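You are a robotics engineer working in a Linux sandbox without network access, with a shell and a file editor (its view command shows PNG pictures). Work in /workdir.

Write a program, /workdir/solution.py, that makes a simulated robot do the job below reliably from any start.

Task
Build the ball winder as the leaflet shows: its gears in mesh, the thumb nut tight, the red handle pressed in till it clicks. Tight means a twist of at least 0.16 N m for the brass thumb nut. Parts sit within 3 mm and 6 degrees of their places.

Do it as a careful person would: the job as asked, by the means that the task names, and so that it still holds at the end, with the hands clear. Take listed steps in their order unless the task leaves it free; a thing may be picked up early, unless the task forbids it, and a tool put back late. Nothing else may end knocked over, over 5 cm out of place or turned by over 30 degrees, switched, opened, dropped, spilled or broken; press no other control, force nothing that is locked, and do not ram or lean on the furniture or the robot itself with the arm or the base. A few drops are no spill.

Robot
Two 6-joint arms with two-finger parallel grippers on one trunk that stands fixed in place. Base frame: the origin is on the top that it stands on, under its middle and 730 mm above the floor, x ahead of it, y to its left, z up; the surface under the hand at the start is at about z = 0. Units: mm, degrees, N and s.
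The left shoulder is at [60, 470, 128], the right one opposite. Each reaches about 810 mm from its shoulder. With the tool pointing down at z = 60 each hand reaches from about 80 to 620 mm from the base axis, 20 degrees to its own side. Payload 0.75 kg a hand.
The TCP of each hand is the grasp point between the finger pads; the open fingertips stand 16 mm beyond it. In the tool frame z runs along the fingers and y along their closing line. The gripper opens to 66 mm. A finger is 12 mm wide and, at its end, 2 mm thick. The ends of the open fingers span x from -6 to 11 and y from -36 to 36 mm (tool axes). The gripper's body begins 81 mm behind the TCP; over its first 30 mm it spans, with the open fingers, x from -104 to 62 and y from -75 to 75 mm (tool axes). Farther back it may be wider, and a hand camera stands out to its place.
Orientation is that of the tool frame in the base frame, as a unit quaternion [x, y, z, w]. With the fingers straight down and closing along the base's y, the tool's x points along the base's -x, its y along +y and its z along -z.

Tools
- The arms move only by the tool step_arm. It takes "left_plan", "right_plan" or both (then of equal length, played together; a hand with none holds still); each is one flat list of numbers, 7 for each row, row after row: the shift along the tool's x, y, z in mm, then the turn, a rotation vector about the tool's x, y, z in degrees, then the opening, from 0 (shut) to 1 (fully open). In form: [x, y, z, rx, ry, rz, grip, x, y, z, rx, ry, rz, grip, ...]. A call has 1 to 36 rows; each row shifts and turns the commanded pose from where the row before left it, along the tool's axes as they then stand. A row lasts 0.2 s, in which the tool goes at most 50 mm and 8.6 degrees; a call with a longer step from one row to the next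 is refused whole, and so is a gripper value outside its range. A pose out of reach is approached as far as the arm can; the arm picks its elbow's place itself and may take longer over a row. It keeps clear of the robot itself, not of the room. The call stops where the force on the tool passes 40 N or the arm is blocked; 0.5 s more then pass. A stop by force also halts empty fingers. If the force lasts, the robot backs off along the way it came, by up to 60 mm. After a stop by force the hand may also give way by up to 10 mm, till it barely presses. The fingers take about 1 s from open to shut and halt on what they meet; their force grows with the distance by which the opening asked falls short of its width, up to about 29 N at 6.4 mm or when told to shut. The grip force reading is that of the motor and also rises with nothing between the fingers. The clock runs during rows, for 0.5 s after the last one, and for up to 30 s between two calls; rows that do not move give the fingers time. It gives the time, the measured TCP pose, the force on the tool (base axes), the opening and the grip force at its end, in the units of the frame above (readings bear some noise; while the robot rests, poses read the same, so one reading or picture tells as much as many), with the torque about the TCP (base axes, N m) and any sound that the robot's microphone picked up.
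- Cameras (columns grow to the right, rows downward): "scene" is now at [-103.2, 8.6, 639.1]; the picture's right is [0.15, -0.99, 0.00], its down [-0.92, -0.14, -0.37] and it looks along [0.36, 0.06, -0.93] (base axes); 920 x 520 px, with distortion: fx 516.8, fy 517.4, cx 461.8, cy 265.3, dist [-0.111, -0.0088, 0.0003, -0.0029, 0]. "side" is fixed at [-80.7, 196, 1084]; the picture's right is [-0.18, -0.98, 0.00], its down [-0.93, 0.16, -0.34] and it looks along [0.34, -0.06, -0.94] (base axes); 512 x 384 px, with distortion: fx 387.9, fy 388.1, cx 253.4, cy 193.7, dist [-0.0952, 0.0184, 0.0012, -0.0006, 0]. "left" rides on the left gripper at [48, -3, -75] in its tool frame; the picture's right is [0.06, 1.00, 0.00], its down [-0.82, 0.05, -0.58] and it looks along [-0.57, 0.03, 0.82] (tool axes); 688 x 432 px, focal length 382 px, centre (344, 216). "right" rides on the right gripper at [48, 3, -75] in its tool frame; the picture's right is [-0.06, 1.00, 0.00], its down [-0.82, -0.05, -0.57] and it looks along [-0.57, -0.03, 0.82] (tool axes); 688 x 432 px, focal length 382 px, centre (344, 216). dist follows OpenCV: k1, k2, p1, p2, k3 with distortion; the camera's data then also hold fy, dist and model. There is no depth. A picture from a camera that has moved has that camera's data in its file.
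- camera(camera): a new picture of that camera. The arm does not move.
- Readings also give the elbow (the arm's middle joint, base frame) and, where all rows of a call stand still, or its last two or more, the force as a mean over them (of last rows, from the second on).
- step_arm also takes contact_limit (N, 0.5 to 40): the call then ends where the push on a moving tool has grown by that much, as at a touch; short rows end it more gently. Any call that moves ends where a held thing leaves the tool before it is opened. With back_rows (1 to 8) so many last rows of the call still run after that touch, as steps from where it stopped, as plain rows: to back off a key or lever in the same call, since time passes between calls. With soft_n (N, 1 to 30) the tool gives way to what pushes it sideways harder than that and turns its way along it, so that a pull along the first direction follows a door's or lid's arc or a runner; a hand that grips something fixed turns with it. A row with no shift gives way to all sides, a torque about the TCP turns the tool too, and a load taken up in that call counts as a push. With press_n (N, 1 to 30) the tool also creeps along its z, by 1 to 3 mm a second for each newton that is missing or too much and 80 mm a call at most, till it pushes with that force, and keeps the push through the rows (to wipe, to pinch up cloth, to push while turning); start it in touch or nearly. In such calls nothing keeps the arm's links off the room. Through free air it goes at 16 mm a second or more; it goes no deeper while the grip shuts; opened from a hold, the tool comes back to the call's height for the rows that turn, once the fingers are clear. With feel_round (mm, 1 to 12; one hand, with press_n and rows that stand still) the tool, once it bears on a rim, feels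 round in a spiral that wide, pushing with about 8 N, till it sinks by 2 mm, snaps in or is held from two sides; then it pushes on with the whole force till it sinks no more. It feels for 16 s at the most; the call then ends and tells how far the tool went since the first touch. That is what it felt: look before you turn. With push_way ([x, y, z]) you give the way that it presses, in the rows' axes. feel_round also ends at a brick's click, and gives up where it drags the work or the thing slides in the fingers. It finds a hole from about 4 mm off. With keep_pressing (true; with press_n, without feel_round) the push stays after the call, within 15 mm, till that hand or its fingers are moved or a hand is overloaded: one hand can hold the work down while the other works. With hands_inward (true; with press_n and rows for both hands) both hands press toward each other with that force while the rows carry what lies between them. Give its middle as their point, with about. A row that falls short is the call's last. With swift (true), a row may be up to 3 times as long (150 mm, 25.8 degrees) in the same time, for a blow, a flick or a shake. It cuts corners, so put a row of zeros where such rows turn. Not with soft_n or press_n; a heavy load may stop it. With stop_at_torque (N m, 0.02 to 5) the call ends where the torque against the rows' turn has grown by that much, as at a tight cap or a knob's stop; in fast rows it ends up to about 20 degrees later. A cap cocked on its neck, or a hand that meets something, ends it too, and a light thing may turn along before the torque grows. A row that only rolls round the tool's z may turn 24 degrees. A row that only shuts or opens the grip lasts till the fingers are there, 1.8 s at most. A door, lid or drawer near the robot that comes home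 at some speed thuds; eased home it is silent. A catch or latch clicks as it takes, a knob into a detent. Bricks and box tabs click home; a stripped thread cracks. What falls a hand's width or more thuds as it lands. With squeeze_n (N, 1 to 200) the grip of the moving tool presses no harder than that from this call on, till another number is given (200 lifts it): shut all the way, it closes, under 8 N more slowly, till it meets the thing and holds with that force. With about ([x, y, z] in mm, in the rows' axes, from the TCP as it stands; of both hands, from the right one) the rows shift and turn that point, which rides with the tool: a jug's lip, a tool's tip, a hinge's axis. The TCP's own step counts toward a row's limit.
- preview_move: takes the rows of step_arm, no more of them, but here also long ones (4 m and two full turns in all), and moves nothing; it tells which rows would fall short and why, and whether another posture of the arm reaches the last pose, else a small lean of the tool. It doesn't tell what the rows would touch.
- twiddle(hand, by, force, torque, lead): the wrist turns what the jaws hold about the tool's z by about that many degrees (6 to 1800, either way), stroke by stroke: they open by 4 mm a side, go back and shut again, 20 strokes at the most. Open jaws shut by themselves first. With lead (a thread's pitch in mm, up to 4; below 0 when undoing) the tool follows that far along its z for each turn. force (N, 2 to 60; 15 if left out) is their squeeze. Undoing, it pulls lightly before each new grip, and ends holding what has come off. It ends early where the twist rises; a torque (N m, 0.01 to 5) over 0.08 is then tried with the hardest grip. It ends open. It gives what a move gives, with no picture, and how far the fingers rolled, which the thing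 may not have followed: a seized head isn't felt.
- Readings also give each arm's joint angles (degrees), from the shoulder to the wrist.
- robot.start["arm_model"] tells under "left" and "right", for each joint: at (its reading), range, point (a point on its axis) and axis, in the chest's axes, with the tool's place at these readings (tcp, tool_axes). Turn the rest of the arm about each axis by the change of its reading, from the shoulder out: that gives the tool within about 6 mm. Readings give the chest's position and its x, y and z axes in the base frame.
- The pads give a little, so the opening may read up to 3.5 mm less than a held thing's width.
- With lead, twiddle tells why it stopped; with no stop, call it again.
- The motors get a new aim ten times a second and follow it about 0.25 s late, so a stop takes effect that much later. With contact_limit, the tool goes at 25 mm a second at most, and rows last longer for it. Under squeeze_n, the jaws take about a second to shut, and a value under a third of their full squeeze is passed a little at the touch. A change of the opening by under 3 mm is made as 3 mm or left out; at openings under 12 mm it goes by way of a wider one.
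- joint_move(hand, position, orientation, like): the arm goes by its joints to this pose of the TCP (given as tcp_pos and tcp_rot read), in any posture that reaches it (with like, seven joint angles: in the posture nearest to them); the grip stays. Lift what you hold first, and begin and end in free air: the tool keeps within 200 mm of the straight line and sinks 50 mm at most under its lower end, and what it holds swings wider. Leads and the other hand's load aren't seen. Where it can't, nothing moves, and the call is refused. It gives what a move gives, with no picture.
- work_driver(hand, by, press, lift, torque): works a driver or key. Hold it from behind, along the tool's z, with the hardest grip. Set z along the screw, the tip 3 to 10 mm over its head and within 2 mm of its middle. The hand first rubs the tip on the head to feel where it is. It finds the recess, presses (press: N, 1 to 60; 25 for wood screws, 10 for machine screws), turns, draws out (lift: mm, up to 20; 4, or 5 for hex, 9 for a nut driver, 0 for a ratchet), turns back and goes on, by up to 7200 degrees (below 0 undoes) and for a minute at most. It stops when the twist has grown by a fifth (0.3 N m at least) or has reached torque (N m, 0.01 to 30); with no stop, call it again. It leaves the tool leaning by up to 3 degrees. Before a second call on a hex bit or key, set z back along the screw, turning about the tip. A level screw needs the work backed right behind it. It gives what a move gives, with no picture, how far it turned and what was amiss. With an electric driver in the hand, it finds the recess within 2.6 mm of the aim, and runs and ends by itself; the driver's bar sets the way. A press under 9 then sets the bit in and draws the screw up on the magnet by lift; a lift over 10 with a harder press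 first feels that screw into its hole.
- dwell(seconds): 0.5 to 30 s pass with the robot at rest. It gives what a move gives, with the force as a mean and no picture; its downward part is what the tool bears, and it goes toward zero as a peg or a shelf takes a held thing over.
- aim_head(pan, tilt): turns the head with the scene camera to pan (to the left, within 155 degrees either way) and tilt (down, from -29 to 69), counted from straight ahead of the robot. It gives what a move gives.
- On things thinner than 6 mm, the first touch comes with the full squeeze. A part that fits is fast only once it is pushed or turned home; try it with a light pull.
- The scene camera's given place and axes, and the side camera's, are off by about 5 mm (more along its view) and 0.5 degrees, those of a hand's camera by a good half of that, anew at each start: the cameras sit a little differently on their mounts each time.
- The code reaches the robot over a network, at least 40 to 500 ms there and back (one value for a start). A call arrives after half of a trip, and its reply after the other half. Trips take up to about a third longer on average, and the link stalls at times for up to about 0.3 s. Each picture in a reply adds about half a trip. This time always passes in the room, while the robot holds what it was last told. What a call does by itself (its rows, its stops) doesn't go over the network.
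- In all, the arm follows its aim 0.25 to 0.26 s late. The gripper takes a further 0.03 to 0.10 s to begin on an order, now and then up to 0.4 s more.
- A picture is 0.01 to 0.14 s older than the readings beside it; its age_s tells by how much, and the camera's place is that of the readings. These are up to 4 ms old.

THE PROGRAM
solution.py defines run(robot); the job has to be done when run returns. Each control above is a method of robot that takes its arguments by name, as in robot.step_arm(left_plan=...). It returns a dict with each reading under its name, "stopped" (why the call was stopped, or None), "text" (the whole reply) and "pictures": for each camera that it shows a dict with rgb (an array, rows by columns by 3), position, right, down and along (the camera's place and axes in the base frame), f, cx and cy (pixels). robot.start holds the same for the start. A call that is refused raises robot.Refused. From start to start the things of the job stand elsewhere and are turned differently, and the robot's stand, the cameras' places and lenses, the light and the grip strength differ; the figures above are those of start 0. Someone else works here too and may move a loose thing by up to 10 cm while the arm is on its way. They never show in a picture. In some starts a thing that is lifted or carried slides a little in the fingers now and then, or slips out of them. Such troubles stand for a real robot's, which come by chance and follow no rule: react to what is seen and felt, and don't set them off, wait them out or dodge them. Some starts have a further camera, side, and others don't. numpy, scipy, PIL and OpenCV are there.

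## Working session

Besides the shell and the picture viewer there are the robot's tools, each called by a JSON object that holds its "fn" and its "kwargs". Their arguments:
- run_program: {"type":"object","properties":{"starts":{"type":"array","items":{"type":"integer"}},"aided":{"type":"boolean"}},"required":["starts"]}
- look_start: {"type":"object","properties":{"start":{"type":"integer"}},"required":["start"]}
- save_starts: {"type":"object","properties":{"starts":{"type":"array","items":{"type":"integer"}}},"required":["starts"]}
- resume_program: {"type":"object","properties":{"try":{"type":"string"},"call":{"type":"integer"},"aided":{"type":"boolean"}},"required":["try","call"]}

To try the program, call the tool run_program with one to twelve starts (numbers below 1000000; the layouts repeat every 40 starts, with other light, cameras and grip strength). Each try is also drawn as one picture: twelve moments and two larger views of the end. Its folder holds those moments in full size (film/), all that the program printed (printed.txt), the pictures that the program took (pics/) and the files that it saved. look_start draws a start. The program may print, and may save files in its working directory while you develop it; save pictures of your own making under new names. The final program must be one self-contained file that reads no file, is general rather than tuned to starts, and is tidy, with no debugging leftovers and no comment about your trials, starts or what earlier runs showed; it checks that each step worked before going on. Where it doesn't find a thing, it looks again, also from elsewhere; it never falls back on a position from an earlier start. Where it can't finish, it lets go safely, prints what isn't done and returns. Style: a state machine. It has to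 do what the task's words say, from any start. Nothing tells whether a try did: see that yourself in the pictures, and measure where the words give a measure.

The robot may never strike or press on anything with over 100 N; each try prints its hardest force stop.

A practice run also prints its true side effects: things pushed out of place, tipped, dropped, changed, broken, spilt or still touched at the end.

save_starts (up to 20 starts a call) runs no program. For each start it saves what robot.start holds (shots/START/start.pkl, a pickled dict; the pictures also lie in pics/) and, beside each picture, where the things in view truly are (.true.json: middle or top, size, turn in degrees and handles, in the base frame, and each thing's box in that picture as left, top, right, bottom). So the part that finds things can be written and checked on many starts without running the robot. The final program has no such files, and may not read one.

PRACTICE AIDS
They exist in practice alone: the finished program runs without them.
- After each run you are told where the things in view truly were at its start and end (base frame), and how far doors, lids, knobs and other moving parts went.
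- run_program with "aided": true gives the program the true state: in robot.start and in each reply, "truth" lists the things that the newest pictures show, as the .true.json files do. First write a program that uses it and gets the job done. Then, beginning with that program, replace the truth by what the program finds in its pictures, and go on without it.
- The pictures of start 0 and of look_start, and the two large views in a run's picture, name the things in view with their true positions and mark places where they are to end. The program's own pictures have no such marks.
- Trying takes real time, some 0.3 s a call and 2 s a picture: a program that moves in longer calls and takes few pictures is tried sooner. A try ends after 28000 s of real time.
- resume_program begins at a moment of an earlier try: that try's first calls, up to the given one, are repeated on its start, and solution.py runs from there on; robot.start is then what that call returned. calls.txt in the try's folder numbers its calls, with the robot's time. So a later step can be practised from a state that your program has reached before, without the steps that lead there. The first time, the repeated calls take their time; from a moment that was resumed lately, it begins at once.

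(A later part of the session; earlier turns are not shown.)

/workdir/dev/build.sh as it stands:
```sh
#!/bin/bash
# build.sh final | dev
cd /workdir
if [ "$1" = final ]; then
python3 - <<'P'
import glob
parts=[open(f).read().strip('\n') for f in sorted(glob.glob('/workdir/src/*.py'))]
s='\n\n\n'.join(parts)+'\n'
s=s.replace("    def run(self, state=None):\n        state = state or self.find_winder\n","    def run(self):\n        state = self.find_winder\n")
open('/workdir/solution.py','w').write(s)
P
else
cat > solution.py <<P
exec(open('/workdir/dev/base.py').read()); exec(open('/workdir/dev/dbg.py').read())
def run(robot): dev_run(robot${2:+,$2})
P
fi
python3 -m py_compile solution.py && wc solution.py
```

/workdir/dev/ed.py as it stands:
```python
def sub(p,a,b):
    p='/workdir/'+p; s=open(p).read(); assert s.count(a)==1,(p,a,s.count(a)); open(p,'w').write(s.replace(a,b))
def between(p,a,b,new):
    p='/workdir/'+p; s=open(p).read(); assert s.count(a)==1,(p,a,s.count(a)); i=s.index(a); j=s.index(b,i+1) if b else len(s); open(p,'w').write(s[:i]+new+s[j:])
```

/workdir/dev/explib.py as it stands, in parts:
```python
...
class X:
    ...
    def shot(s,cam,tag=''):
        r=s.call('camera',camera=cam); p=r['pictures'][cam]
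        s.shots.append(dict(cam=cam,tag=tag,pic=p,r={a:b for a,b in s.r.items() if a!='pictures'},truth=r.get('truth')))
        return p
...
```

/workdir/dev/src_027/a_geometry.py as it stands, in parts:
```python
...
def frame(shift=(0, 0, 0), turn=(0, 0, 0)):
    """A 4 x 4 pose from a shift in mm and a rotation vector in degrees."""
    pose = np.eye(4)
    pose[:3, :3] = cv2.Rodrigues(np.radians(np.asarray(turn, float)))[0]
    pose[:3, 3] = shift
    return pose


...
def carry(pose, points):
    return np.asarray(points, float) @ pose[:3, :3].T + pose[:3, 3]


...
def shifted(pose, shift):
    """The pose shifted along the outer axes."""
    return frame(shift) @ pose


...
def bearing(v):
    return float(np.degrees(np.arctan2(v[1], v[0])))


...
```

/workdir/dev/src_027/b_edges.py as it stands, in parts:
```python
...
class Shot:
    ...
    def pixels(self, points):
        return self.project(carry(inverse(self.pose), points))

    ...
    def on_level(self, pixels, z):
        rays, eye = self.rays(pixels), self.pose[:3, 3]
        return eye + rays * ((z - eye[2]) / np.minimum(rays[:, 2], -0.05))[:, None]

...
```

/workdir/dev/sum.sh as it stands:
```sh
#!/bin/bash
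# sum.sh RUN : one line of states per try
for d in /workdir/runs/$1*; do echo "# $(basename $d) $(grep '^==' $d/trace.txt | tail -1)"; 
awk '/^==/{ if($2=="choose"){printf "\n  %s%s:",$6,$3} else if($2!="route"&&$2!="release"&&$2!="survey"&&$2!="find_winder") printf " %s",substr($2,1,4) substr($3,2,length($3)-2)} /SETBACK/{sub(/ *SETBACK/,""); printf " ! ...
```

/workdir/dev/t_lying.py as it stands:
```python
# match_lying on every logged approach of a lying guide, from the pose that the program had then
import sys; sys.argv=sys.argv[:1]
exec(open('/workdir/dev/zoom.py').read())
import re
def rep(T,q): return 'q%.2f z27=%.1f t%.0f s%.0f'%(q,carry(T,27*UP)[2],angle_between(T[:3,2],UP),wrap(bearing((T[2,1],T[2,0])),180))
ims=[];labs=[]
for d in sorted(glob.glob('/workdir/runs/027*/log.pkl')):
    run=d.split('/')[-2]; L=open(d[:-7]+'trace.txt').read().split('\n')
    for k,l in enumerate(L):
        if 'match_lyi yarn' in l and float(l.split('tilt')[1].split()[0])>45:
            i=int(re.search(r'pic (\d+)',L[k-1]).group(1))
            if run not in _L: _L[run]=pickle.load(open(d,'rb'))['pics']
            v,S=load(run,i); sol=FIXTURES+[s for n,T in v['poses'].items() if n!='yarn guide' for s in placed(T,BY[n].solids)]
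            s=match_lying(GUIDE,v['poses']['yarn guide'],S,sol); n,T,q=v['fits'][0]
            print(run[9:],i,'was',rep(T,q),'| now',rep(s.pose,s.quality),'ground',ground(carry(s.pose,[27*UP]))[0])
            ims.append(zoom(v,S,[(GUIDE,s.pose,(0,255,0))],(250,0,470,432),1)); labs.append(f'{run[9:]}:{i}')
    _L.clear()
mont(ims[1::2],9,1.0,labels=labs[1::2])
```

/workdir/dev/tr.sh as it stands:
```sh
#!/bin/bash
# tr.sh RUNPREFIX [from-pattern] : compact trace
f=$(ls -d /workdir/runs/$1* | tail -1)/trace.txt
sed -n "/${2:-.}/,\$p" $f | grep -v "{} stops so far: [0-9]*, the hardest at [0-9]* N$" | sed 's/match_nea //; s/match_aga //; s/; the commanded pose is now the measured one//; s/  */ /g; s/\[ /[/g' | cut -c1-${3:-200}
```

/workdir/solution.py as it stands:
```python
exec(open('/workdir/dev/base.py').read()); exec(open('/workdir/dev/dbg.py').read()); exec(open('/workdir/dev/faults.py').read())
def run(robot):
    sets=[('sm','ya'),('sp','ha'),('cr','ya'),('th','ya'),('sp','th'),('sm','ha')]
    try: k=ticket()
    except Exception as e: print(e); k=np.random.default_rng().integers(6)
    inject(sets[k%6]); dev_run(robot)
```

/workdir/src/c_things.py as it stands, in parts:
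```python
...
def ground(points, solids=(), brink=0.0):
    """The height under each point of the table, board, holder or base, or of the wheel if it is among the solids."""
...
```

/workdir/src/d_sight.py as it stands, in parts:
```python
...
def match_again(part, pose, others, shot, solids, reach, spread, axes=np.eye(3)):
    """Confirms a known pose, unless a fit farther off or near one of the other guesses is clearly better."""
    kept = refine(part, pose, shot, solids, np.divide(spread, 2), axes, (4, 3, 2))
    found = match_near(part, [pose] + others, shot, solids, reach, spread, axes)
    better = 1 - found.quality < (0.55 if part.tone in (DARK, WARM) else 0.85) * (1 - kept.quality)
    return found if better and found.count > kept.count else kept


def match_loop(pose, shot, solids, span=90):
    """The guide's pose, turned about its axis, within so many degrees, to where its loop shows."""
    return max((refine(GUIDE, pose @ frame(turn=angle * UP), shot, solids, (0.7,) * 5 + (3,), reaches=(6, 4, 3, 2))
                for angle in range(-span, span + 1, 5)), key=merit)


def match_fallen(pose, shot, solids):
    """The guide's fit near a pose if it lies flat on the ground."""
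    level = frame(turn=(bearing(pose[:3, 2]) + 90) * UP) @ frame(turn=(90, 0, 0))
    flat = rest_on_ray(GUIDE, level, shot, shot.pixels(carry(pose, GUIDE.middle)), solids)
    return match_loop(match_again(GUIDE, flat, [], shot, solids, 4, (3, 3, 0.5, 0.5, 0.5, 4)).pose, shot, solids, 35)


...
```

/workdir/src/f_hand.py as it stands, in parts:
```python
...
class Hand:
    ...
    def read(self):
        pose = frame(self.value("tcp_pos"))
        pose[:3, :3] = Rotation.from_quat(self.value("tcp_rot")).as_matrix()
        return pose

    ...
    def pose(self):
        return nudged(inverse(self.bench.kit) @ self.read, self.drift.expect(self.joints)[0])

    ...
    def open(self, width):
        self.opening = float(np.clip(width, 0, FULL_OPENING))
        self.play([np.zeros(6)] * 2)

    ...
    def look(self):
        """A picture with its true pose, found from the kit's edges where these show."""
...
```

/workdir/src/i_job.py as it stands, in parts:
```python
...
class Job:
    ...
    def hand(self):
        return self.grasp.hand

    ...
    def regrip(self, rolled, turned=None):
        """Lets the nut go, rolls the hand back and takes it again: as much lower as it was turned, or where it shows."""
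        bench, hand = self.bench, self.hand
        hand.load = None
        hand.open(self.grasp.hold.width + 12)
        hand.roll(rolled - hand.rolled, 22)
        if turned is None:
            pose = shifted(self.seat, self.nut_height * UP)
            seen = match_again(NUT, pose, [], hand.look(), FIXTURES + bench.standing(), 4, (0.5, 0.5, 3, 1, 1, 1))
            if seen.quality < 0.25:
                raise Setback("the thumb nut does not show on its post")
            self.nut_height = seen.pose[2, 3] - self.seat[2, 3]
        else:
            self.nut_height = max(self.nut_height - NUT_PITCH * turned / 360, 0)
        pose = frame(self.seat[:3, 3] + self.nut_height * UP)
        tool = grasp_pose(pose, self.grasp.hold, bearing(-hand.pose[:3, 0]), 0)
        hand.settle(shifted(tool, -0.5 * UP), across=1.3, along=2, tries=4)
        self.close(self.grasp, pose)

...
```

```bash
cd /workdir; cat > /tmp/e.py <<'P'
exec(open('/workdir/dev/ed.py').read())
between('src/d_sight.py','    level = frame(turn=(bearing(pose[:3, 2]) + 90)','    return match_loop(match_again','''    middle = carry(pose, GUIDE.middle)
    place = shot.on_level(shot.pixels(middle), ground(middle[None])[0] + GUIDE.radius)[0]
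    flat = frame(place, (bearing(pose[:3, 2]) + 90) * UP) @ frame(turn=(90, 0, 0)) @ frame(-GUIDE.middle)
''')
sub('src/i_job.py',"""            pose = shifted(self.seat, self.nut_height * UP)
            seen = match_again(NUT, pose, [], hand.look(),""","""            pose, *others = (shifted(self.seat, (self.nut_height + more) * UP) for more in (0, 3, -3))
            seen = match_again(NUT, pose, others, hand.look(),""")
P
python3 /tmp/e.py; python3 dev/t_lying.py | awk '{printf "%s:%s %s %s | ", $1,$2,$11,$12} END{print ""}'; (python3 dev/t_plan.py "range(0,20)" > /tmp/p1.txt 2>&1 & python3 dev/t_plan.py "range(20,40)" > /tmp/p2.txt 2>&1; wait); cat /tmp/p1.txt /tmp/p2.txt | sed 's/ t0 c0//g; s/ c0//g'
```

```text
0:75 z27=15.6 t90 | 0:76 z27=15.6 t90 | 0:81 z27=15.6 t90 | 0:82 z27=15.8 t90 | 1:75 z27=16.1 t90 | 1:76 z27=15.6 t90 | 1:81 z27=15.4 t90 | 1:82 z27=15.5 t90 | 10:86 z27=15.5 t90 | 10:87 z27=15.5 t90 | 10:92 z27=15.8 t90 | 10:93 z27=15.6 t90 | 17:73 z27=17.2 t72 | 17:74 z27=19.2 t73 | 17:79 z27=15.6 t90 | 17:80 z27=15.3 t91 | 4:76 z27=15.3 t90 | 4:77 z27=15.3 t90 | 4:82 z27=15.5 t90 | 4:83 z27=15.7 t90 | 6:86 z27=15.5 t90 | 6:87 z27=16.2 t89 | 6:91 z27=15.5 t90 | 6:92 z27=26.0 t79 | 6:96 z27=15.3 t90 | 6:97 z27=15.0 t90 | 6:102 z27=15.6 t90 | 6:103 z27=15.1 t90 | 6:107 z27=15.2 t91 | 6:108 z27=15.6 t90 | 6:121 z27=15.7 t90 | 6:122 z27=15.9 t90 | 6:141 z27=15.7 t90 | 6:142 z27=15.4 t90 | 
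 0 0.75 0.65 0.82 0.92 0.92 0.96 g1 |r s2 |l s0 |r s0 |r s0 |l t12 c2 z25 meet44/42 s7 |l t12 s23 39s
 1 0.69 0.72 0.71 0.84 0.95 0.86 g1 |l s0 |l s0 |r s0 |r s0 |l t12 z33 meet43/42 s6 |l t12 s23 16s
 2 0.69 0.70 0.74 0.92 0.86 0.89 g1 |l t0 c1 s0 |l s0 |r s0 |l s4 |r z25 meet56/53 s7 |l t12 s22 15s
 3 0.76 0.77 0.82 0.83 0.80 0.86 g1 |l s0 |l s0 |r s0 |r s0 |l t12 z25 meet31/42 s6 |l t12 s23 11s
 4 0.67 0.74 0.80 0.85 0.86 0.76 g1 |r s2 |l s0 |r s0 |l s4 |l t0 c19 z25 meet39/53 s6 |l t12 s23 18s
 5 0.72 0.73 0.83 0.92 0.94 0.91 g1 |l s0 |l s0 |r s0 |l s4 |l t12 c3 z25 meet35/53 s6 |l t12 s22 15s
 6 0.66 0.67 0.82 0.94 0.81 0.75 g1 |l t30 c7 narrow z6 RELAY |l s0 |r s0 |r s0 |l t0 c6 z59 RELAY |l t12 s22 76s
 7 0.72 0.67 0.73 0.83 0.80 0.96 g1 |l s0 |l s0 |r s0 |r s0 |l t12 c9 narrow z25 meet47/54 s5 |l t12 s22 44s
 8 0.70 0.77 0.81 0.87 0.85 0.82 g0 |l s0 |l s0 |r s0 |r s0 |l z25 meet41/53 s6 |l t12 s22 10s
 9 0.66 0.69 0.83 0.76 0.81 0.84 g1 |l s0 |l s0 |r s0 |r t10 c9 narrow s0 |r t12 c8 narrow z33 meet43/61 s7 |l t12 s23 18s
10 0.79 0.74 0.83 0.57 0.90 0.82 g0 |l s1 |l s2 |r s0 |l t12 z8 RELAY |r t0 c21 z33 meet38/53 s9 |l t12 s23 30s
11 0.78 0.72 0.78 0.87 0.89 0.86 g0 |l s0 |l s0 |r s0 |r s0 |l t12 narrow z25 meet44/42 s6 |l t12 s22 10s
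12 0.69 0.77 0.84 0.92 0.81 0.94 g3 |l s0 |l s0 |r s0 |r s0 |l t12 c1 z25 meet46/42 s6 |l t12 s23 12s
13 0.74 0.70 0.82 0.77 0.86 0.88 g1 |l s0 |l s0 |r s0 |r t18 s0 |l t0 c9 z18 meet48/53 s8 |l t12 s23 20s
14 0.67 0.69 0.79 0.76 0.94 0.83 g4 |l s0 |l s0 |r s0 |r t0 c3 s0 |r z25 meet41/53 s8 |l t12 s23 15s
15 0.71 0.68 0.75 0.83 0.85 0.86 g1 |l t29 c1 narrow z6 RELAY |l s0 |r t8 s0 |r t12 z8 RELAY |l t29 c11 z18 meet30/42 s6 |l t12 s22 52s
16 0.70 0.69 0.80 0.90 0.83 0.83 g2 |l s0 |l s0 |r s0 |r s0 |l z25 meet40/53 s5 |l t12 s22 13s
17 0.71 0.70 0.80 0.89 0.79 0.86 g1 |l s0 |l s0 |r s0 |r s0 |l t15 c143 narrow z33 meet41/52 s4 |l t12 s22 15s
18 0.61 0.72 0.80 0.87 0.78 0.89 g0 |r t0 c1 s8 |l s0 |r s0 |r s0 |l t12 c4 z59 RELAY |l t12 s22 22s
19 0.70 0.75 0.82 0.87 0.92 0.87 g1 |r s2 |l s0 |r s0 |r s0 |l z25 meet41/53 s6 |l t12 s22 10s
20 0.75 0.37 0.79 0.89 0.91 0.86 g1 |l t0 c1 s0 |l t21 s0 |r s0 |r s0 |r z25 meet45/55 s9 |l t12 s23 49s
21 0.69 0.68 0.78 0.52 0.85 0.92 g1 |l s0 |l s0 |r s0 |r t20 c3 s3 |l z33 meet42/53 s5 |l t12 s22 52s
22 0.70 0.74 0.72 0.75 0.81 0.90 g1 |l s1 |l s2 |r s0 |l t0 c6 sinf RELAY |l t12 c14 z33 meet46/55 s4 |l t12 s22 15s
23 0.73 0.77 0.82 0.90 0.86 0.81 g1 |r s1 |l s0 |r s0 |r s0 |l z25 meet43/53 s6 |l t12 s22 18s
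24 0.69 0.74 0.81 0.90 0.91 0.96 g1 |l t12 c3 narrow z6 RELAY |l s1 |r s0 |r s0 |l t12 c10 z25 meet34/42 s4 |l t12 s23 31s
25 0.75 0.64 0.77 0.90 0.87 0.98 g0 |r s0 |l s2 |r t8 s0 |r s0 |l narrow z25 meet38/53 s4 |l t12 s22 42s
26 0.74 0.70 0.80 0.92 0.85 0.82 g2 |l s0 |l s0 |r s0 |l s5 |l t12 z25 meet56/46 s5 |l t12 s23 14s
27 0.68 0.70 0.77 0.69 0.90 0.87 g2 |l s0 |l s0 |r s0 |l t11 c15 s23 |l z25 meet44/55 s6 |l t12 s22 34s
28 0.74 0.74 0.76 0.90 0.87 0.80 g2 |l s0 |l s0 |r s0 |r s0 |l t12 c5 z33 meet32/42 s6 |l t12 s22 14s
29 0.72 0.72 0.82 0.86 0.75 0.89 g4 |l s0 |l s0 |r s0 |r s0 |r z33 meet50/42 s8 |l t12 s23 14s
30 0.77 0.76 0.82 0.89 0.88 0.94 g0 |r s2 |l s0 |r s0 |r s0 |l t0 c2 z25 meet45/42 s6 |l t12 s23 8s
31 0.75 0.76 0.82 0.89 0.92 0.83 g2 |l t0 c2 s1 |l s2 |r s0 |r s0 |l t15 c4 z18 meet35/54 s4 |l t12 s23 11s
32 0.66 0.67 0.77 0.94 0.85 0.86 g1 |l s9 |l s0 |r t8 s0 |l s4 |l t0 c2 z59 RELAY |l t12 s22 43s
33 0.74 0.74 0.80 0.89 0.83 0.81 g1 |l s0 |l s0 |r s0 |r s0 |l t0 c6 narrow z25 meet49/42 s6 |l t12 s22 14s
34 0.76 0.69 0.80 0.79 0.88 0.80 g1 |l s0 |l s0 |r s0 |r s0 |l t19 c12 z18 meet44/42 s6 |l t12 s23 11s
35 0.77 0.76 0.84 0.89 0.83 0.90 g1 |l s0 |l s0 |r s0 |l t0 c10 s4 |l t12 c6 z33 meet49/44 s7 |l t12 s23 9s
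36 0.72 0.75 0.80 0.82 0.91 0.84 g1 |l s0 |l s0 |r s0 |l t6 c11 s6 |l t0 c1 narrow z25 meet47/42 s7 |l t12 s22 10s
37 0.64 0.68 0.82 0.92 0.86 0.84 g0 |r t5 c4 s10 |l s0 |r s0 |r s0 |l t0 c5 z33 meet42/52 s6 |l t12 s22 35s
38 0.68 0.76 0.80 0.87 0.78 0.86 g1 |l s2 |l s3 |r s0 |r s0 |l t12 c9 z18 meet55/47 s4 |l t12 s22 14s
39 0.74 0.68 0.80 0.76 0.82 0.91 g0 |r s1 |l s0 |r s0 |l t5 c11 s8 |l t12 c1 z25 meet54/60 s6 |l t12 s23 38s
```

```bash
cd /workdir; dev/build.sh dev
```

```text
  2   5 115 solution.py
```

{"fn": "run_program", "kwargs": {"starts": [104,106,108,109,110,111,113,114,115,116,118,119]}}

```text
start 104: the program ran to its end; ended at 708 s after 334 calls; force stops 0; side effects: none; picture: runs/028_start104/film.png
truly, at the start (base frame, mm): small gear middle [300.0, 138.0, 20.0], turned -165.0 degrees; yarn spindle middle [112.0, 255.0, 67.0], turned 143.0 degrees; crank wheel middle [206.0, -262.0, 24.0], turned 28.0 degrees; yarn guide middle [250.0, 220.0, 63.0], turned -90.0 degrees; brass thumb nut middle [257.0, -41.0, 16.0], turned 7.0 degrees; crank handle middle [313.0, -57.0, 14.0], turned -66.0 degrees; ball winder leaflet middle [468.0, 188.0, 133.0], turned -87.0 degrees; winder project board middle [190.0, -30.0, 14.0], turned -90.0 degrees; red jumper middle [466.0, -157.0, 24.0], its own corners (two of the hem, then the upper outer ends) [[479.0, -61.0, 5.0], [554.0, -243.0, 3.0], [491.0, -200.0, 8.0], [411.0, -162.0, 3.0]], the middle of its top edge [532.0, -133.0, 1.0], 20% lying open; ball winder base middle [145.0, -25.0, 49.0], turned -90.0 degrees
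truly, at the end (base frame, mm): small gear middle [146.0, -22.0, 50.0], turned -156.0 degrees; yarn spindle middle [146.0, 20.0, 96.0], turned 167.0 degrees; crank wheel middle [145.0, -100.0, 54.0], turned 5.0 degrees; yarn guide middle [146.0, 95.0, 73.0], turned -91.0 degrees; brass thumb nut middle [145.0, -100.0, 77.0], turned 31.0 degrees; crank handle middle [182.0, -97.0, 76.0], turned 16.0 degrees; ball winder leaflet middle [468.0, 188.0, 133.0], turned -87.0 degrees; red jumper middle [466.0, -157.0, 24.0], its own corners (two of the hem, then the upper outer ends) [[479.0, -61.0, 5.0], [554.0, -243.0, 3.0], [491.0, -200.0, 8.0], [411.0, -162.0, 3.0]], the middle of its top edge [532.0, -133.0, 1.0], 20% lying open
The ball winder is built.

start 106: the program ran to its end; ended at 607 s after 327 calls; force stops 0; side effects: none; picture: runs/028_start106/film.png
truly, at the start (base frame, mm): small gear middle [286.0, 28.0, 20.0], turned 114.0 degrees; yarn spindle middle [127.0, 317.0, 67.0], turned -108.0 degrees; crank wheel middle [206.0, -214.0, 24.0], turned 129.0 degrees; yarn guide middle [250.0, 270.0, 63.0], turned -90.0 degrees; brass thumb nut middle [304.0, 153.0, 16.0], turned 149.0 degrees; crank handle middle [241.0, 116.0, 17.0], turned -58.0 degrees; ball winder leaflet middle [505.0, 228.0, 133.0], turned -103.0 degrees; red jumper middle [466.0, -107.0, 24.0], its own corners (two of the hem, then the upper outer ends) [[479.0, -11.0, 5.0], [554.0, -193.0, 3.0], [491.0, -150.0, 8.0], [411.0, -113.0, 3.0]], the middle of its top edge [532.0, -83.0, 1.0], 20% lying open; winder project board middle [190.0, 20.0, 14.0], turned -90.0 degrees; ball winder base middle [145.0, 25.0, 49.0], turned -90.0 degrees
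truly, at the end (base frame, mm): small gear middle [144.0, 28.0, 50.0], turned 128.0 degrees; yarn spindle middle [144.0, 71.0, 96.0], turned -89.0 degrees; crank wheel middle [143.0, -49.0, 54.0], turned 113.0 degrees; yarn guide middle [145.0, 145.0, 73.0], turned -90.0 degrees; brass thumb nut middle [143.0, -49.0, 77.0], turned -125.0 degrees; crank handle middle [129.0, -15.0, 76.0], turned 45.0 degrees; ball winder leaflet middle [505.0, 228.0, 133.0], turned -103.0 degrees
The ball winder is built.

start 108: the program ran to its end; ended at 533 s after 311 calls; force stops 0; side effects: none; picture: runs/028_start108/film.png
truly, at the start (base frame, mm): small gear middle [255.0, 41.0, 20.0], turned 92.0 degrees; yarn spindle middle [77.0, 262.0, 67.0], turned 154.0 degrees; crank wheel middle [245.0, -214.0, 24.0], turned 72.0 degrees; yarn guide middle [250.0, 270.0, 63.0], turned -90.0 degrees; brass thumb nut middle [283.0, -116.0, 16.0], turned -11.0 degrees; crank handle middle [319.0, 23.0, 13.0], turned -79.0 degrees; winder project board middle [190.0, 20.0, 14.0], turned -90.0 degrees; red jumper middle [466.0, -107.0, 24.0], its own corners (two of the hem, then the upper outer ends) [[479.0, -11.0, 5.0], [554.0, -193.0, 3.0], [491.0, -150.0, 8.0], [411.0, -112.0, 3.0]], the middle of its top edge [532.0, -83.0, 1.0], 20% lying open; ball winder leaflet middle [510.0, 243.0, 133.0], turned -101.0 degrees; ball winder base middle [145.0, 25.0, 49.0], turned -90.0 degrees
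truly, at the end (base frame, mm): small gear middle [144.0, 28.0, 50.0], turned 102.0 degrees; yarn spindle middle [145.0, 70.0, 96.0], turned -166.0 degrees; crank wheel middle [144.0, -50.0, 54.0], turned 42.0 degrees; yarn guide middle [145.0, 145.0, 73.0], turned -91.0 degrees; brass thumb nut middle [144.0, -49.0, 77.0], turned -32.0 degrees; crank handle middle [171.0, -25.0, 76.0], turned 33.0 degrees; ball winder leaflet middle [510.0, 243.0, 133.0], turned -101.0 degrees
The ball winder is built.

start 109: the program ran to its end; ended at 702 s after 366 calls; force stops 0; side effects: none; picture: runs/028_start109/film.png
truly, at the start (base frame, mm): small gear middle [280.0, 180.0, 20.0], turned -152.0 degrees; yarn spindle middle [131.0, 232.0, 67.0], turned 76.0 degrees; crank wheel middle [150.0, -205.0, 24.0], turned -90.0 degrees; yarn guide middle [250.0, 270.0, 63.0], turned -90.0 degrees; brass thumb nut middle [270.0, -173.0, 16.0], turned 178.0 degrees; crank handle middle [238.0, -126.0, 17.0], turned 116.0 degrees; red jumper middle [466.0, -107.0, 24.0], its own corners (two of the hem, then the upper outer ends) [[479.0, -11.0, 5.0], [554.0, -193.0, 3.0], [491.0, -150.0, 8.0], [411.0, -113.0, 3.0]], the middle of its top edge [532.0, -83.0, 1.0], 20% lying open; ball winder leaflet middle [504.0, 210.0, 133.0], turned -90.0 degrees; winder project board middle [190.0, 20.0, 14.0], turned -90.0 degrees; ball winder base middle [145.0, 25.0, 49.0], turned -90.0 degrees
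truly, at the end (base frame, mm): small gear middle [142.0, 20.0, 50.0], turned -119.0 degrees; yarn spindle middle [143.0, 62.0, 96.0], turned 70.0 degrees; crank wheel middle [140.0, -57.0, 54.0], turned -133.0 degrees; yarn guide middle [145.0, 137.0, 73.0], turned -90.0 degrees; brass thumb nut middle [140.0, -57.0, 77.0], turned 102.0 degrees; crank handle middle [115.0, -84.0, 76.0], turned -52.0 degrees; ball winder leaflet middle [504.0, 210.0, 133.0], turned -90.0 degrees
Setback: the small gear is not where it was.
Setback: the thumb nut does not show on its post.
The ball winder is built.

start 110: the program ran to its end; ended at 617 s after 334 calls; force stops 0; side effects: none; picture: runs/028_start110/film.png
truly, at the start (base frame, mm): small gear middle [253.0, -92.0, 20.0], turned 163.0 degrees; yarn spindle middle [89.0, 244.0, 67.0], turned -36.0 degrees; crank wheel middle [98.0, -192.0, 24.0], turned -90.0 degrees; yarn guide middle [250.0, 270.0, 63.0], turned -90.0 degrees; brass thumb nut middle [251.0, -166.0, 16.0], turned -101.0 degrees; crank handle middle [277.0, 161.0, 17.0], turned -102.0 degrees; ball winder leaflet middle [468.0, 275.0, 133.0], turned -96.0 degrees; red jumper middle [466.0, -107.0, 24.0], its own corners (two of the hem, then the upper outer ends) [[479.0, -11.0, 5.0], [554.0, -193.0, 3.0], [491.0, -150.0, 8.0], [411.0, -112.0, 3.0]], the middle of its top edge [532.0, -83.0, 1.0], 20% lying open
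truly, at the end (base frame, mm): small gear middle [145.0, 27.0, 50.0], turned 145.0 degrees; yarn spindle middle [145.0, 69.0, 96.0], turned -3.0 degrees; crank wheel middle [144.0, -50.0, 54.0], turned -135.0 degrees; yarn guide middle [146.0, 144.0, 73.0], turned -92.0 degrees; brass thumb nut middle [144.0, -51.0, 77.0], turned -113.0 degrees; crank handle middle [118.0, -77.0, 76.0], turned 23.0 degrees; ball winder leaflet middle [468.0, 275.0, 133.0], turned -96.0 degrees
The ball winder is built.

start 111: the program ran to its end; ended at 638 s after 319 calls; force stops 0; side effects: none; picture: runs/028_start111/film.png
truly, at the start (base frame, mm): small gear middle [304.0, 141.0, 20.0], turned -164.0 degrees; yarn spindle middle [81.0, 214.0, 67.0], turned -109.0 degrees; crank wheel middle [150.0, -255.0, 24.0], turned -90.0 degrees; yarn guide middle [250.0, 220.0, 63.0], turned -90.0 degrees; brass thumb nut middle [284.0, -184.0, 16.0], turned 54.0 degrees; crank handle middle [304.0, -26.0, 15.0], turned 74.0 degrees; winder project board middle [190.0, -30.0, 14.0], turned -90.0 degrees; ball winder base middle [145.0, -25.0, 49.0], turned -90.0 degrees; red jumper middle [466.0, -157.0, 24.0], its own corners (two of the hem, then the upper outer ends) [[479.0, -61.0, 5.0], [554.0, -243.0, 3.0], [491.0, -200.0, 8.0], [411.0, -162.0, 3.0]], the middle of its top edge [532.0, -133.0, 1.0], 20% lying open; ball winder leaflet middle [483.0, 203.0, 133.0], turned -81.0 degrees
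truly, at the end (base frame, mm): small gear middle [145.0, -22.0, 50.0], turned -73.0 degrees; yarn spindle middle [145.0, 20.0, 96.0], turned -65.0 degrees; crank wheel middle [145.0, -99.0, 54.0], turned -116.0 degrees; yarn guide middle [146.0, 96.0, 73.0], turned -91.0 degrees; brass thumb nut middle [145.0, -99.0, 77.0], turned 65.0 degrees; crank handle middle [129.0, -132.0, 76.0], turned 86.0 degrees; ball winder leaflet middle [483.0, 203.0, 133.0], turned -81.0 degrees; red jumper middle [466.0, -157.0, 24.0], its own corners (two of the hem, then the upper outer ends) [[479.0, -61.0, 5.0], [554.0, -243.0, 3.0], [491.0, -200.0, 8.0], [411.0, -162.0, 3.0]], the middle of its top edge [532.0, -133.0, 1.0], 20% lying open
The ball winder is built.

start 113: the program ran to its end; ended at 629 s after 317 calls; force stops 0; side effects: none; picture: runs/028_start113/film.png
truly, at the start (base frame, mm): small gear middle [300.0, 104.0, 20.0], turned 34.0 degrees; yarn spindle middle [167.0, 308.0, 67.0], turned 26.0 degrees; crank wheel middle [175.0, -214.0, 24.0], turned 151.0 degrees; yarn guide middle [250.0, 270.0, 63.0], turned -90.0 degrees; brass thumb nut middle [297.0, -130.0, 16.0], turned -2.0 degrees; crank handle middle [273.0, 195.0, 17.0], turned -116.0 degrees; ball winder leaflet middle [495.0, 240.0, 133.0], turned -94.0 degrees; winder project board middle [190.0, 20.0, 14.0], turned -90.0 degrees; ball winder base middle [145.0, 25.0, 49.0], turned -90.0 degrees; red jumper middle [466.0, -107.0, 24.0], its own corners (two of the hem, then the upper outer ends) [[479.0, -11.0, 5.0], [554.0, -193.0, 3.0], [491.0, -150.0, 8.0], [411.0, -112.0, 3.0]], the middle of its top edge [532.0, -83.0, 1.0], 20% lying open
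truly, at the end (base frame, mm): small gear middle [145.0, 28.0, 50.0], turned 62.0 degrees; yarn spindle middle [146.0, 70.0, 96.0], turned 35.0 degrees; crank wheel middle [146.0, -50.0, 54.0], turned 111.0 degrees; yarn guide middle [145.0, 145.0, 73.0], turned -90.0 degrees; brass thumb nut middle [145.0, -50.0, 77.0], turned -21.0 degrees; crank handle middle [132.0, -16.0, 76.0], turned 34.0 degrees; ball winder leaflet middle [495.0, 240.0, 133.0], turned -94.0 degrees
The ball winder is built.

start 114: the program ran to its end; ended at 528 s after 311 calls; force stops 0; side effects: none; picture: runs/028_start114/film.png
truly, at the start (base frame, mm): small gear middle [135.0, 220.0, 20.0], turned 164.0 degrees; yarn spindle middle [93.0, 317.0, 67.0], turned 8.0 degrees; crank wheel middle [83.0, -209.0, 24.0], turned 23.0 degrees; yarn guide middle [250.0, 270.0, 63.0], turned -90.0 degrees; brass thumb nut middle [262.0, -44.0, 16.0], turned 94.0 degrees; crank handle middle [289.0, 211.0, 17.0], turned 56.0 degrees; ball winder leaflet middle [461.0, 235.0, 133.0], turned -96.0 degrees; red jumper middle [466.0, -107.0, 24.0], its own corners (two of the hem, then the upper outer ends) [[479.0, -11.0, 5.0], [554.0, -193.0, 3.0], [491.0, -150.0, 8.0], [411.0, -113.0, 3.0]], the middle of its top edge [532.0, -83.0, 1.0], 20% lying open; winder project board middle [190.0, 20.0, 14.0], turned -90.0 degrees; ball winder base middle [145.0, 25.0, 49.0], turned -90.0 degrees
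truly, at the end (base frame, mm): small gear middle [144.0, 29.0, 50.0], turned -177.0 degrees; yarn spindle middle [144.0, 71.0, 96.0], turned 45.0 degrees; crank wheel middle [144.0, -48.0, 54.0], turned -33.0 degrees; yarn guide middle [144.0, 146.0, 73.0], turned -90.0 degrees; brass thumb nut middle [144.0, -48.0, 77.0], turned 83.0 degrees; crank handle middle [175.0, -69.0, 76.0], turned 9.0 degrees; ball winder leaflet middle [461.0, 235.0, 133.0], turned -96.0 degrees
The ball winder is built.

start 115: the program ran to its end; ended at 600 s after 345 calls; force stops 0; side effects: none; picture: runs/028_start115/film.png
truly, at the start (base frame, mm): small gear middle [265.0, 118.0, 20.0], turned -10.0 degrees; yarn spindle middle [119.0, 240.0, 67.0], turned -47.0 degrees; crank wheel middle [107.0, -216.0, 24.0], turned -149.0 degrees; yarn guide middle [250.0, 270.0, 63.0], turned -90.0 degrees; brass thumb nut middle [294.0, 216.0, 16.0], turned -134.0 degrees; crank handle middle [204.0, 240.0, 17.0], turned -105.0 degrees; red jumper middle [466.0, -107.0, 24.0], its own corners (two of the hem, then the upper outer ends) [[479.0, -11.0, 5.0], [554.0, -193.0, 3.0], [491.0, -150.0, 8.0], [411.0, -112.0, 3.0]], the middle of its top edge [532.0, -83.0, 1.0], 20% lying open; ball winder leaflet middle [460.0, 317.0, 133.0], turned -89.0 degrees; winder project board middle [190.0, 20.0, 14.0], turned -90.0 degrees; ball winder base middle [145.0, 25.0, 49.0], turned -90.0 degrees
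truly, at the end (base frame, mm): small gear middle [146.0, 29.0, 50.0], turned -7.0 degrees; yarn spindle middle [146.0, 71.0, 96.0], turned -14.0 degrees; crank wheel middle [146.0, -49.0, 54.0], turned 167.0 degrees; yarn guide middle [146.0, 146.0, 73.0], turned -91.0 degrees; brass thumb nut middle [146.0, -49.0, 77.0], turned 56.0 degrees; crank handle middle [110.0, -40.0, 76.0], turned 173.0 degrees; ball winder leaflet middle [460.0, 317.0, 133.0], turned -89.0 degrees
The ball winder is built.

start 116: the program ran to its end; ended at 698 s after 341 calls; force stops 0; side effects: none; picture: runs/028_start116/film.png
truly, at the start (base frame, mm): small gear middle [286.0, 154.0, 20.0], turned -92.0 degrees; yarn spindle middle [124.0, 279.0, 67.0], turned -172.0 degrees; crank wheel middle [163.0, -208.0, 24.0], turned 37.0 degrees; yarn guide middle [250.0, 270.0, 63.0], turned -90.0 degrees; brass thumb nut middle [315.0, 22.0, 9.0], turned 2.0 degrees; crank handle middle [130.0, 193.0, 17.0], turned 167.0 degrees; red jumper middle [466.0, -107.0, 24.0], its own corners (two of the hem, then the upper outer ends) [[479.0, -11.0, 5.0], [554.0, -193.0, 3.0], [491.0, -150.0, 8.0], [411.0, -113.0, 3.0]], the middle of its top edge [532.0, -83.0, 1.0], 20% lying open; ball winder leaflet middle [463.0, 315.0, 133.0], turned -84.0 degrees; winder project board middle [190.0, 20.0, 14.0], turned -90.0 degrees; ball winder base middle [145.0, 25.0, 49.0], turned -90.0 degrees
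truly, at the end (base frame, mm): small gear middle [146.0, 26.0, 50.0], turned -72.0 degrees; yarn spindle middle [146.0, 69.0, 96.0], turned -136.0 degrees; crank wheel middle [146.0, -51.0, 54.0], turned 14.0 degrees; yarn guide middle [147.0, 144.0, 73.0], turned 90.0 degrees; brass thumb nut middle [146.0, -51.0, 77.0], turned 171.0 degrees; crank handle middle [182.0, -42.0, 76.0], turned 5.0 degrees; ball winder leaflet middle [463.0, 315.0, 133.0], turned -84.0 degrees
The ball winder is built.

start 118: the program ran to its end; ended at 685 s after 343 calls; force stops 0; side effects: none; picture: runs/028_start118/film.png
truly, at the start (base frame, mm): small gear middle [299.0, 64.0, 20.0], turned -117.0 degrees; yarn spindle middle [123.0, 212.0, 67.0], turned -11.0 degrees; crank wheel middle [150.0, -255.0, 24.0], turned -90.0 degrees; yarn guide middle [250.0, 220.0, 63.0], turned -90.0 degrees; brass thumb nut middle [288.0, -32.0, 16.0], turned 130.0 degrees; crank handle middle [205.0, 211.0, 17.0], turned -93.0 degrees; ball winder leaflet middle [508.0, 208.0, 133.0], turned -81.0 degrees; red jumper middle [466.0, -157.0, 24.0], its own corners (two of the hem, then the upper outer ends) [[479.0, -61.0, 5.0], [554.0, -243.0, 3.0], [491.0, -200.0, 8.0], [411.0, -163.0, 3.0]], the middle of its top edge [532.0, -133.0, 1.0], 20% lying open; winder project board middle [190.0, -30.0, 14.0], turned -90.0 degrees; ball winder base middle [145.0, -25.0, 49.0], turned -90.0 degrees
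truly, at the end (base frame, mm): small gear middle [145.0, -23.0, 50.0], turned -75.0 degrees; yarn spindle middle [145.0, 19.0, 96.0], turned 50.0 degrees; crank wheel middle [144.0, -101.0, 54.0], turned -127.0 degrees; yarn guide middle [145.0, 94.0, 73.0], turned -89.0 degrees; brass thumb nut middle [144.0, -101.0, 77.0], turned 115.0 degrees; crank handle middle [122.0, -130.0, 76.0], turned 118.0 degrees; ball winder leaflet middle [508.0, 208.0, 133.0], turned -81.0 degrees; red jumper middle [466.0, -157.0, 24.0], its own corners (two of the hem, then the upper outer ends) [[479.0, -61.0, 5.0], [554.0, -243.0, 3.0], [491.0, -200.0, 8.0], [411.0, -163.0, 3.0]], the middle of its top edge [532.0, -133.0, 1.0], 20% lying open
Setback: the fingers missed the spindle.
The ball winder is built.

start 119: the program ran to its end; ended at 617 s after 311 calls; force stops 0; side effects: none; picture: runs/028_start119/film.png
truly, at the start (base frame, mm): small gear middle [266.0, -148.0, 20.0], turned -33.0 degrees; yarn spindle middle [97.0, 307.0, 67.0], turned -10.0 degrees; crank wheel middle [76.0, -218.0, 24.0], turned 123.0 degrees; yarn guide middle [250.0, 270.0, 63.0], turned -90.0 degrees; brass thumb nut middle [315.0, 36.0, 9.0], turned -119.0 degrees; crank handle middle [308.0, 170.0, 15.0], turned 48.0 degrees; ball winder leaflet middle [486.0, 266.0, 133.0], turned -95.0 degrees; red jumper middle [466.0, -107.0, 24.0], its own corners (two of the hem, then the upper outer ends) [[479.0, -11.0, 5.0], [554.0, -193.0, 3.0], [491.0, -150.0, 8.0], [411.0, -112.0, 3.0]], the middle of its top edge [532.0, -83.0, 1.0], 20% lying open
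truly, at the end (base frame, mm): small gear middle [144.0, 29.0, 50.0], turned -45.0 degrees; yarn spindle middle [144.0, 71.0, 96.0], turned 10.0 degrees; crank wheel middle [143.0, -49.0, 54.0], turned 62.0 degrees; yarn guide middle [145.0, 146.0, 73.0], turned -91.0 degrees; brass thumb nut middle [143.0, -49.0, 77.0], turned 63.0 degrees; crank handle middle [161.0, -16.0, 76.0], turned 117.0 degrees; ball winder leaflet middle [486.0, 266.0, 133.0], turned -95.0 degrees
The ball winder is built.
```

```bash
cd /workdir; dev/sum.sh 028 | sed 's/[0-9]\+\([~ ]\|$\)/\1/g' | cut -c1-220 | grep -v "^  [a-z]*\[[0-9]*\]: appr~* take~* alig ente lowe veri$"; dev/tr.sh 028_start116 "== survey.*yarn" 150 | grep -v glide
```

```text
# 028_start == finish [332] t=700. real=  left

  thumb[136]: appr~~ take~ alig ente scre tigh veri
  handle[215]: appr~~ take~ hand sigh ente pres <snap> veri
  yarn[264]: appr take sigh ente sigh ente sigh ente pres veri
  yarn[315]: appr take pres veri fini
# 028_start == finish [325] t=600. real=  left

  spindle[54]: appr take alig ente alig ente lowe veri
  thumb[143]: appr take alig ente scre~~~ tigh veri
  handle[247]: appr take hand sigh ente pres <snap> veri
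  yarn[295]: appr take sigh ente pres veri fini
# 028_start == finish [309] t=527. real=  left

  crank[86]: appr
  thumb[135]: appr take alig ente scre tigh veri
  handle[232]: appr~~ take~ hand sigh ente pres <snap> veri
  yarn[280]: appr take sigh ente pres veri fini
# 028_start == finish [364] t=695. real=  left

  small[7]: appr !! the small gear is not where it was!! reco sear
  thumb[143]: appr take~ alig ente scre~~~ !! the thumb nut does not show on its post!! reco sear
  thumb[217]: appr take scre tigh veri
  handle[270]: appr take hand sigh ente pres <snap> veri
  yarn[330]: appr take sigh ente pres veri fini
# 028_start == finish [332] t=610. real=  left

  thumb[137]: appr take alig ente scre~~~~~~ tigh veri
  handle[235]: appr~ take~ hand sigh ente pres <snap> veri
  yarn[283]: appr take sigh ente pres veri
  yarn[311]: appr~ take pres veri fini
# 028_start == finish [317] t=631. real=  left

  thumb[141]: appr~ take~ alig ente scre~ tigh veri
  handle[221]: appr~ take~ hand~ sigh ente pres <snap> veri
  yarn[272]: appr take sigh ente pres veri
  yarn[300]: appr take pres veri fini
# 028_start == finish [315] t=622. real=  left

  thumb[142]: appr~ take~ alig ente scre~~~~ tigh veri
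  handle[239]: appr take hand sigh ente pres <snap> veri
  yarn[287]: appr take sigh ente pres veri fini
# 028_start == finish [309] t=522. real=  left

  thumb[135]: appr take alig ente scre~~~~ tigh veri
  handle[230]: appr take hand sigh ente pres <snap> veri
  yarn[281]: appr take sigh ente pres veri fini
# 028_start == finish [343] t=594. real=  left

  thumb[146]: appr take alig ente scre~ tigh veri
  handle[240]: appr take hand sigh ente pres <snap> veri
  yarn[291]: appr take sigh ente pres veri
  yarn[325]: appr take pres veri fini
# 028_start == finish [339] t=690. real=  left

  thumb[150]: appr take alig ente scre tigh veri
  handle[242]: appr~ take~ hand sigh ente pres <snap> veri
  yarn[291]: appr take sigh ente pres veri
  yarn[320]: appr take pres veri fini
# 028_start == finish [341] t=678. real=  left

  spindle[53]: appr take !! the fingers missed the spindle!! reco sear
  spindle[69]: appr take~ hand alig ente lowe veri
  thumb[180]: appr take~ alig ente scre tigh veri
  handle[259]: appr take hand sigh ente pres <snap> veri
  yarn[312]: appr take sigh ente pres veri fini
# 028_start == finish [309] t=610. real=  left

  thumb[130]: appr take alig ente scre~~ tigh veri
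  handle[229]: appr take hand sigh ente pres <snap> veri
  yarn[280]: appr take sigh ente pres veri fini
== survey [288] t=588.5 real=816 yarn guide right
 [291] pic 63 overview True [0.2 -1.6 -0.1]
 find_part yarn guide q0.90 [104.6 246.9 10.6] tilt 0.7 yaw -0.8
== choose [291] t=595.2 real=822 yarn guide right
== approach [291] t=595.2 real=822 yarn guide left
 [294] pic 64 l d=0.5/0.1 at [92.4 246.4 127.8] w 33.1
 match_lyi yarn guide q0.59 [104.1 246.7 10.6] tilt 0.6 yaw -0.9
 [295] settle 0x [-1.3 -1.2 -0.2] F [-0.5, -2.4, 5.3]
 [296] pic 65 l d=0.7/0.1 at [101.2 245.4 94.6] w 33.1
 match_lyi yarn guide q0.74 [104.3 246.8 10.5] tilt 0.7 yaw -0.7
== take [296] t=604.1 real=829 yarn guide left
 [298] settle 0x [-0.3 -0.4 -0.2] F [-1.4, -3.1, 5.3]
 [301] pic 66 l d=0.2/0.0 at [105.6 247.1 102.1] w 12.5
 yarn guide q0.56 [104.8 246.9 40.9] tilt 1.4 yaw -0.3
== route [301] t=611.2 real=836 yarn guide left
== sight [301] t=611.2 real=837 yarn guide left
 [305] pic 67 l d=0.5/0.1 at [1.3 135.5 112. ] w 12.5
 yarn guide q0.55 [0.1 135. 49.5] tilt 0.7 yaw 0.0
== enter [305] t=617.5 real=844 yarn guide left
== press [311] t=627.4 real=854 yarn guide left
 [313] push (10, 8) {'push_way': [0.20925234214845212, -0.002996877441373452, 0.9778570836430999]} tcp [2.6 119.2 82. ] tilt 12.3 F [-1.7, 0.6, 13.8] 
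 [314] push (1, 6) {} tcp [2.6 119.6 82. ] tilt 12.3 F [0.6, 0.3, 1.5] T [-0.4, -0.03, -0.11]
== release [314] t=633.6 real=865 yarn guide left
== verify [316] t=638.8 real=871 yarn guide left
 [317] pic 68 l d=0.5/0.2 at [-6. 120.2 126.3] w 33.1
 yarn guide q0.58 [-0.1 120.2 20.6] tilt 1.3 yaw -0.1
 [320] pic 69 l d=0.6/0.1 at [18.8 120.3 125.4] w 33.1
 match_loo yarn guide q0.67 [-0.9 120.5 22.2] tilt 0.2 yaw 61.3
== choose [320] t=644.1 real=877 yarn guide left
== approach [320] t=644.1 real=877 yarn guide left
 [323] pic 70 l d=1.5/0.3 at [4.9 129.7 136.4] w 33.1
 match_lyi yarn guide q0.64 [0. 121.4 22.2] tilt 0.2 yaw 61.4
 [324] settle 0x [0.5 1.9 -1. ] F [2.1, -0.6, 5.2]
 [325] pic 71 l d=0.3/0.1 at [4.1 124.3 107. ] w 33.1
 match_lyi yarn guide q0.65 [0.1 121.5 22.3] tilt 0.2 yaw 61.4
== take [325] t=656.3 real=886 yarn guide left
 [327] settle 0x [0.2 1. 0.7] F [0.3, -2.1, 5.3]
== press [328] t=661.6 real=890 yarn guide left
 [330] push (10, 8) {'push_way': [0.2018739642700496, 0.0016299764802420115, 0.9794101519417537]} tcp [1.6 118.3 83.5] tilt 11.7 F [-0.7, 8.5, 10.0] T
 [331] push (16, 8) {'push_way': [0.20196851091184706, -0.002548947104073893, 0.9793886988671617]} tcp [2.1 117.8 83.1] tilt 11.6 F [0.4, 8.5, 19.6] T
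 [332] push (1, 6) {} tcp [2.2 118.1 82.9] tilt 11.7 F [-3.3, 7.4, 2.5] T [0.02, -0.11, -0.04]
== release [332] t=672.6 real=909 yarn guide left
== verify [334] t=677.9 real=916 yarn guide left
 [335] pic 72 l d=0.6/0.1 at [14.2 116. 127. ] w 32.0
 yarn guide q0.77 [2.4 119.9 24.5] tilt 1.0 yaw -0.2
 [339] pic 73 l d=0.2/0.0 at [19.3 119.4 125.9] w 32.0
 match_loo yarn guide q0.71 [0. 119.8 22.5] tilt 0.2 yaw -0.0
== finish [339] t=690.7 real=927 left
```

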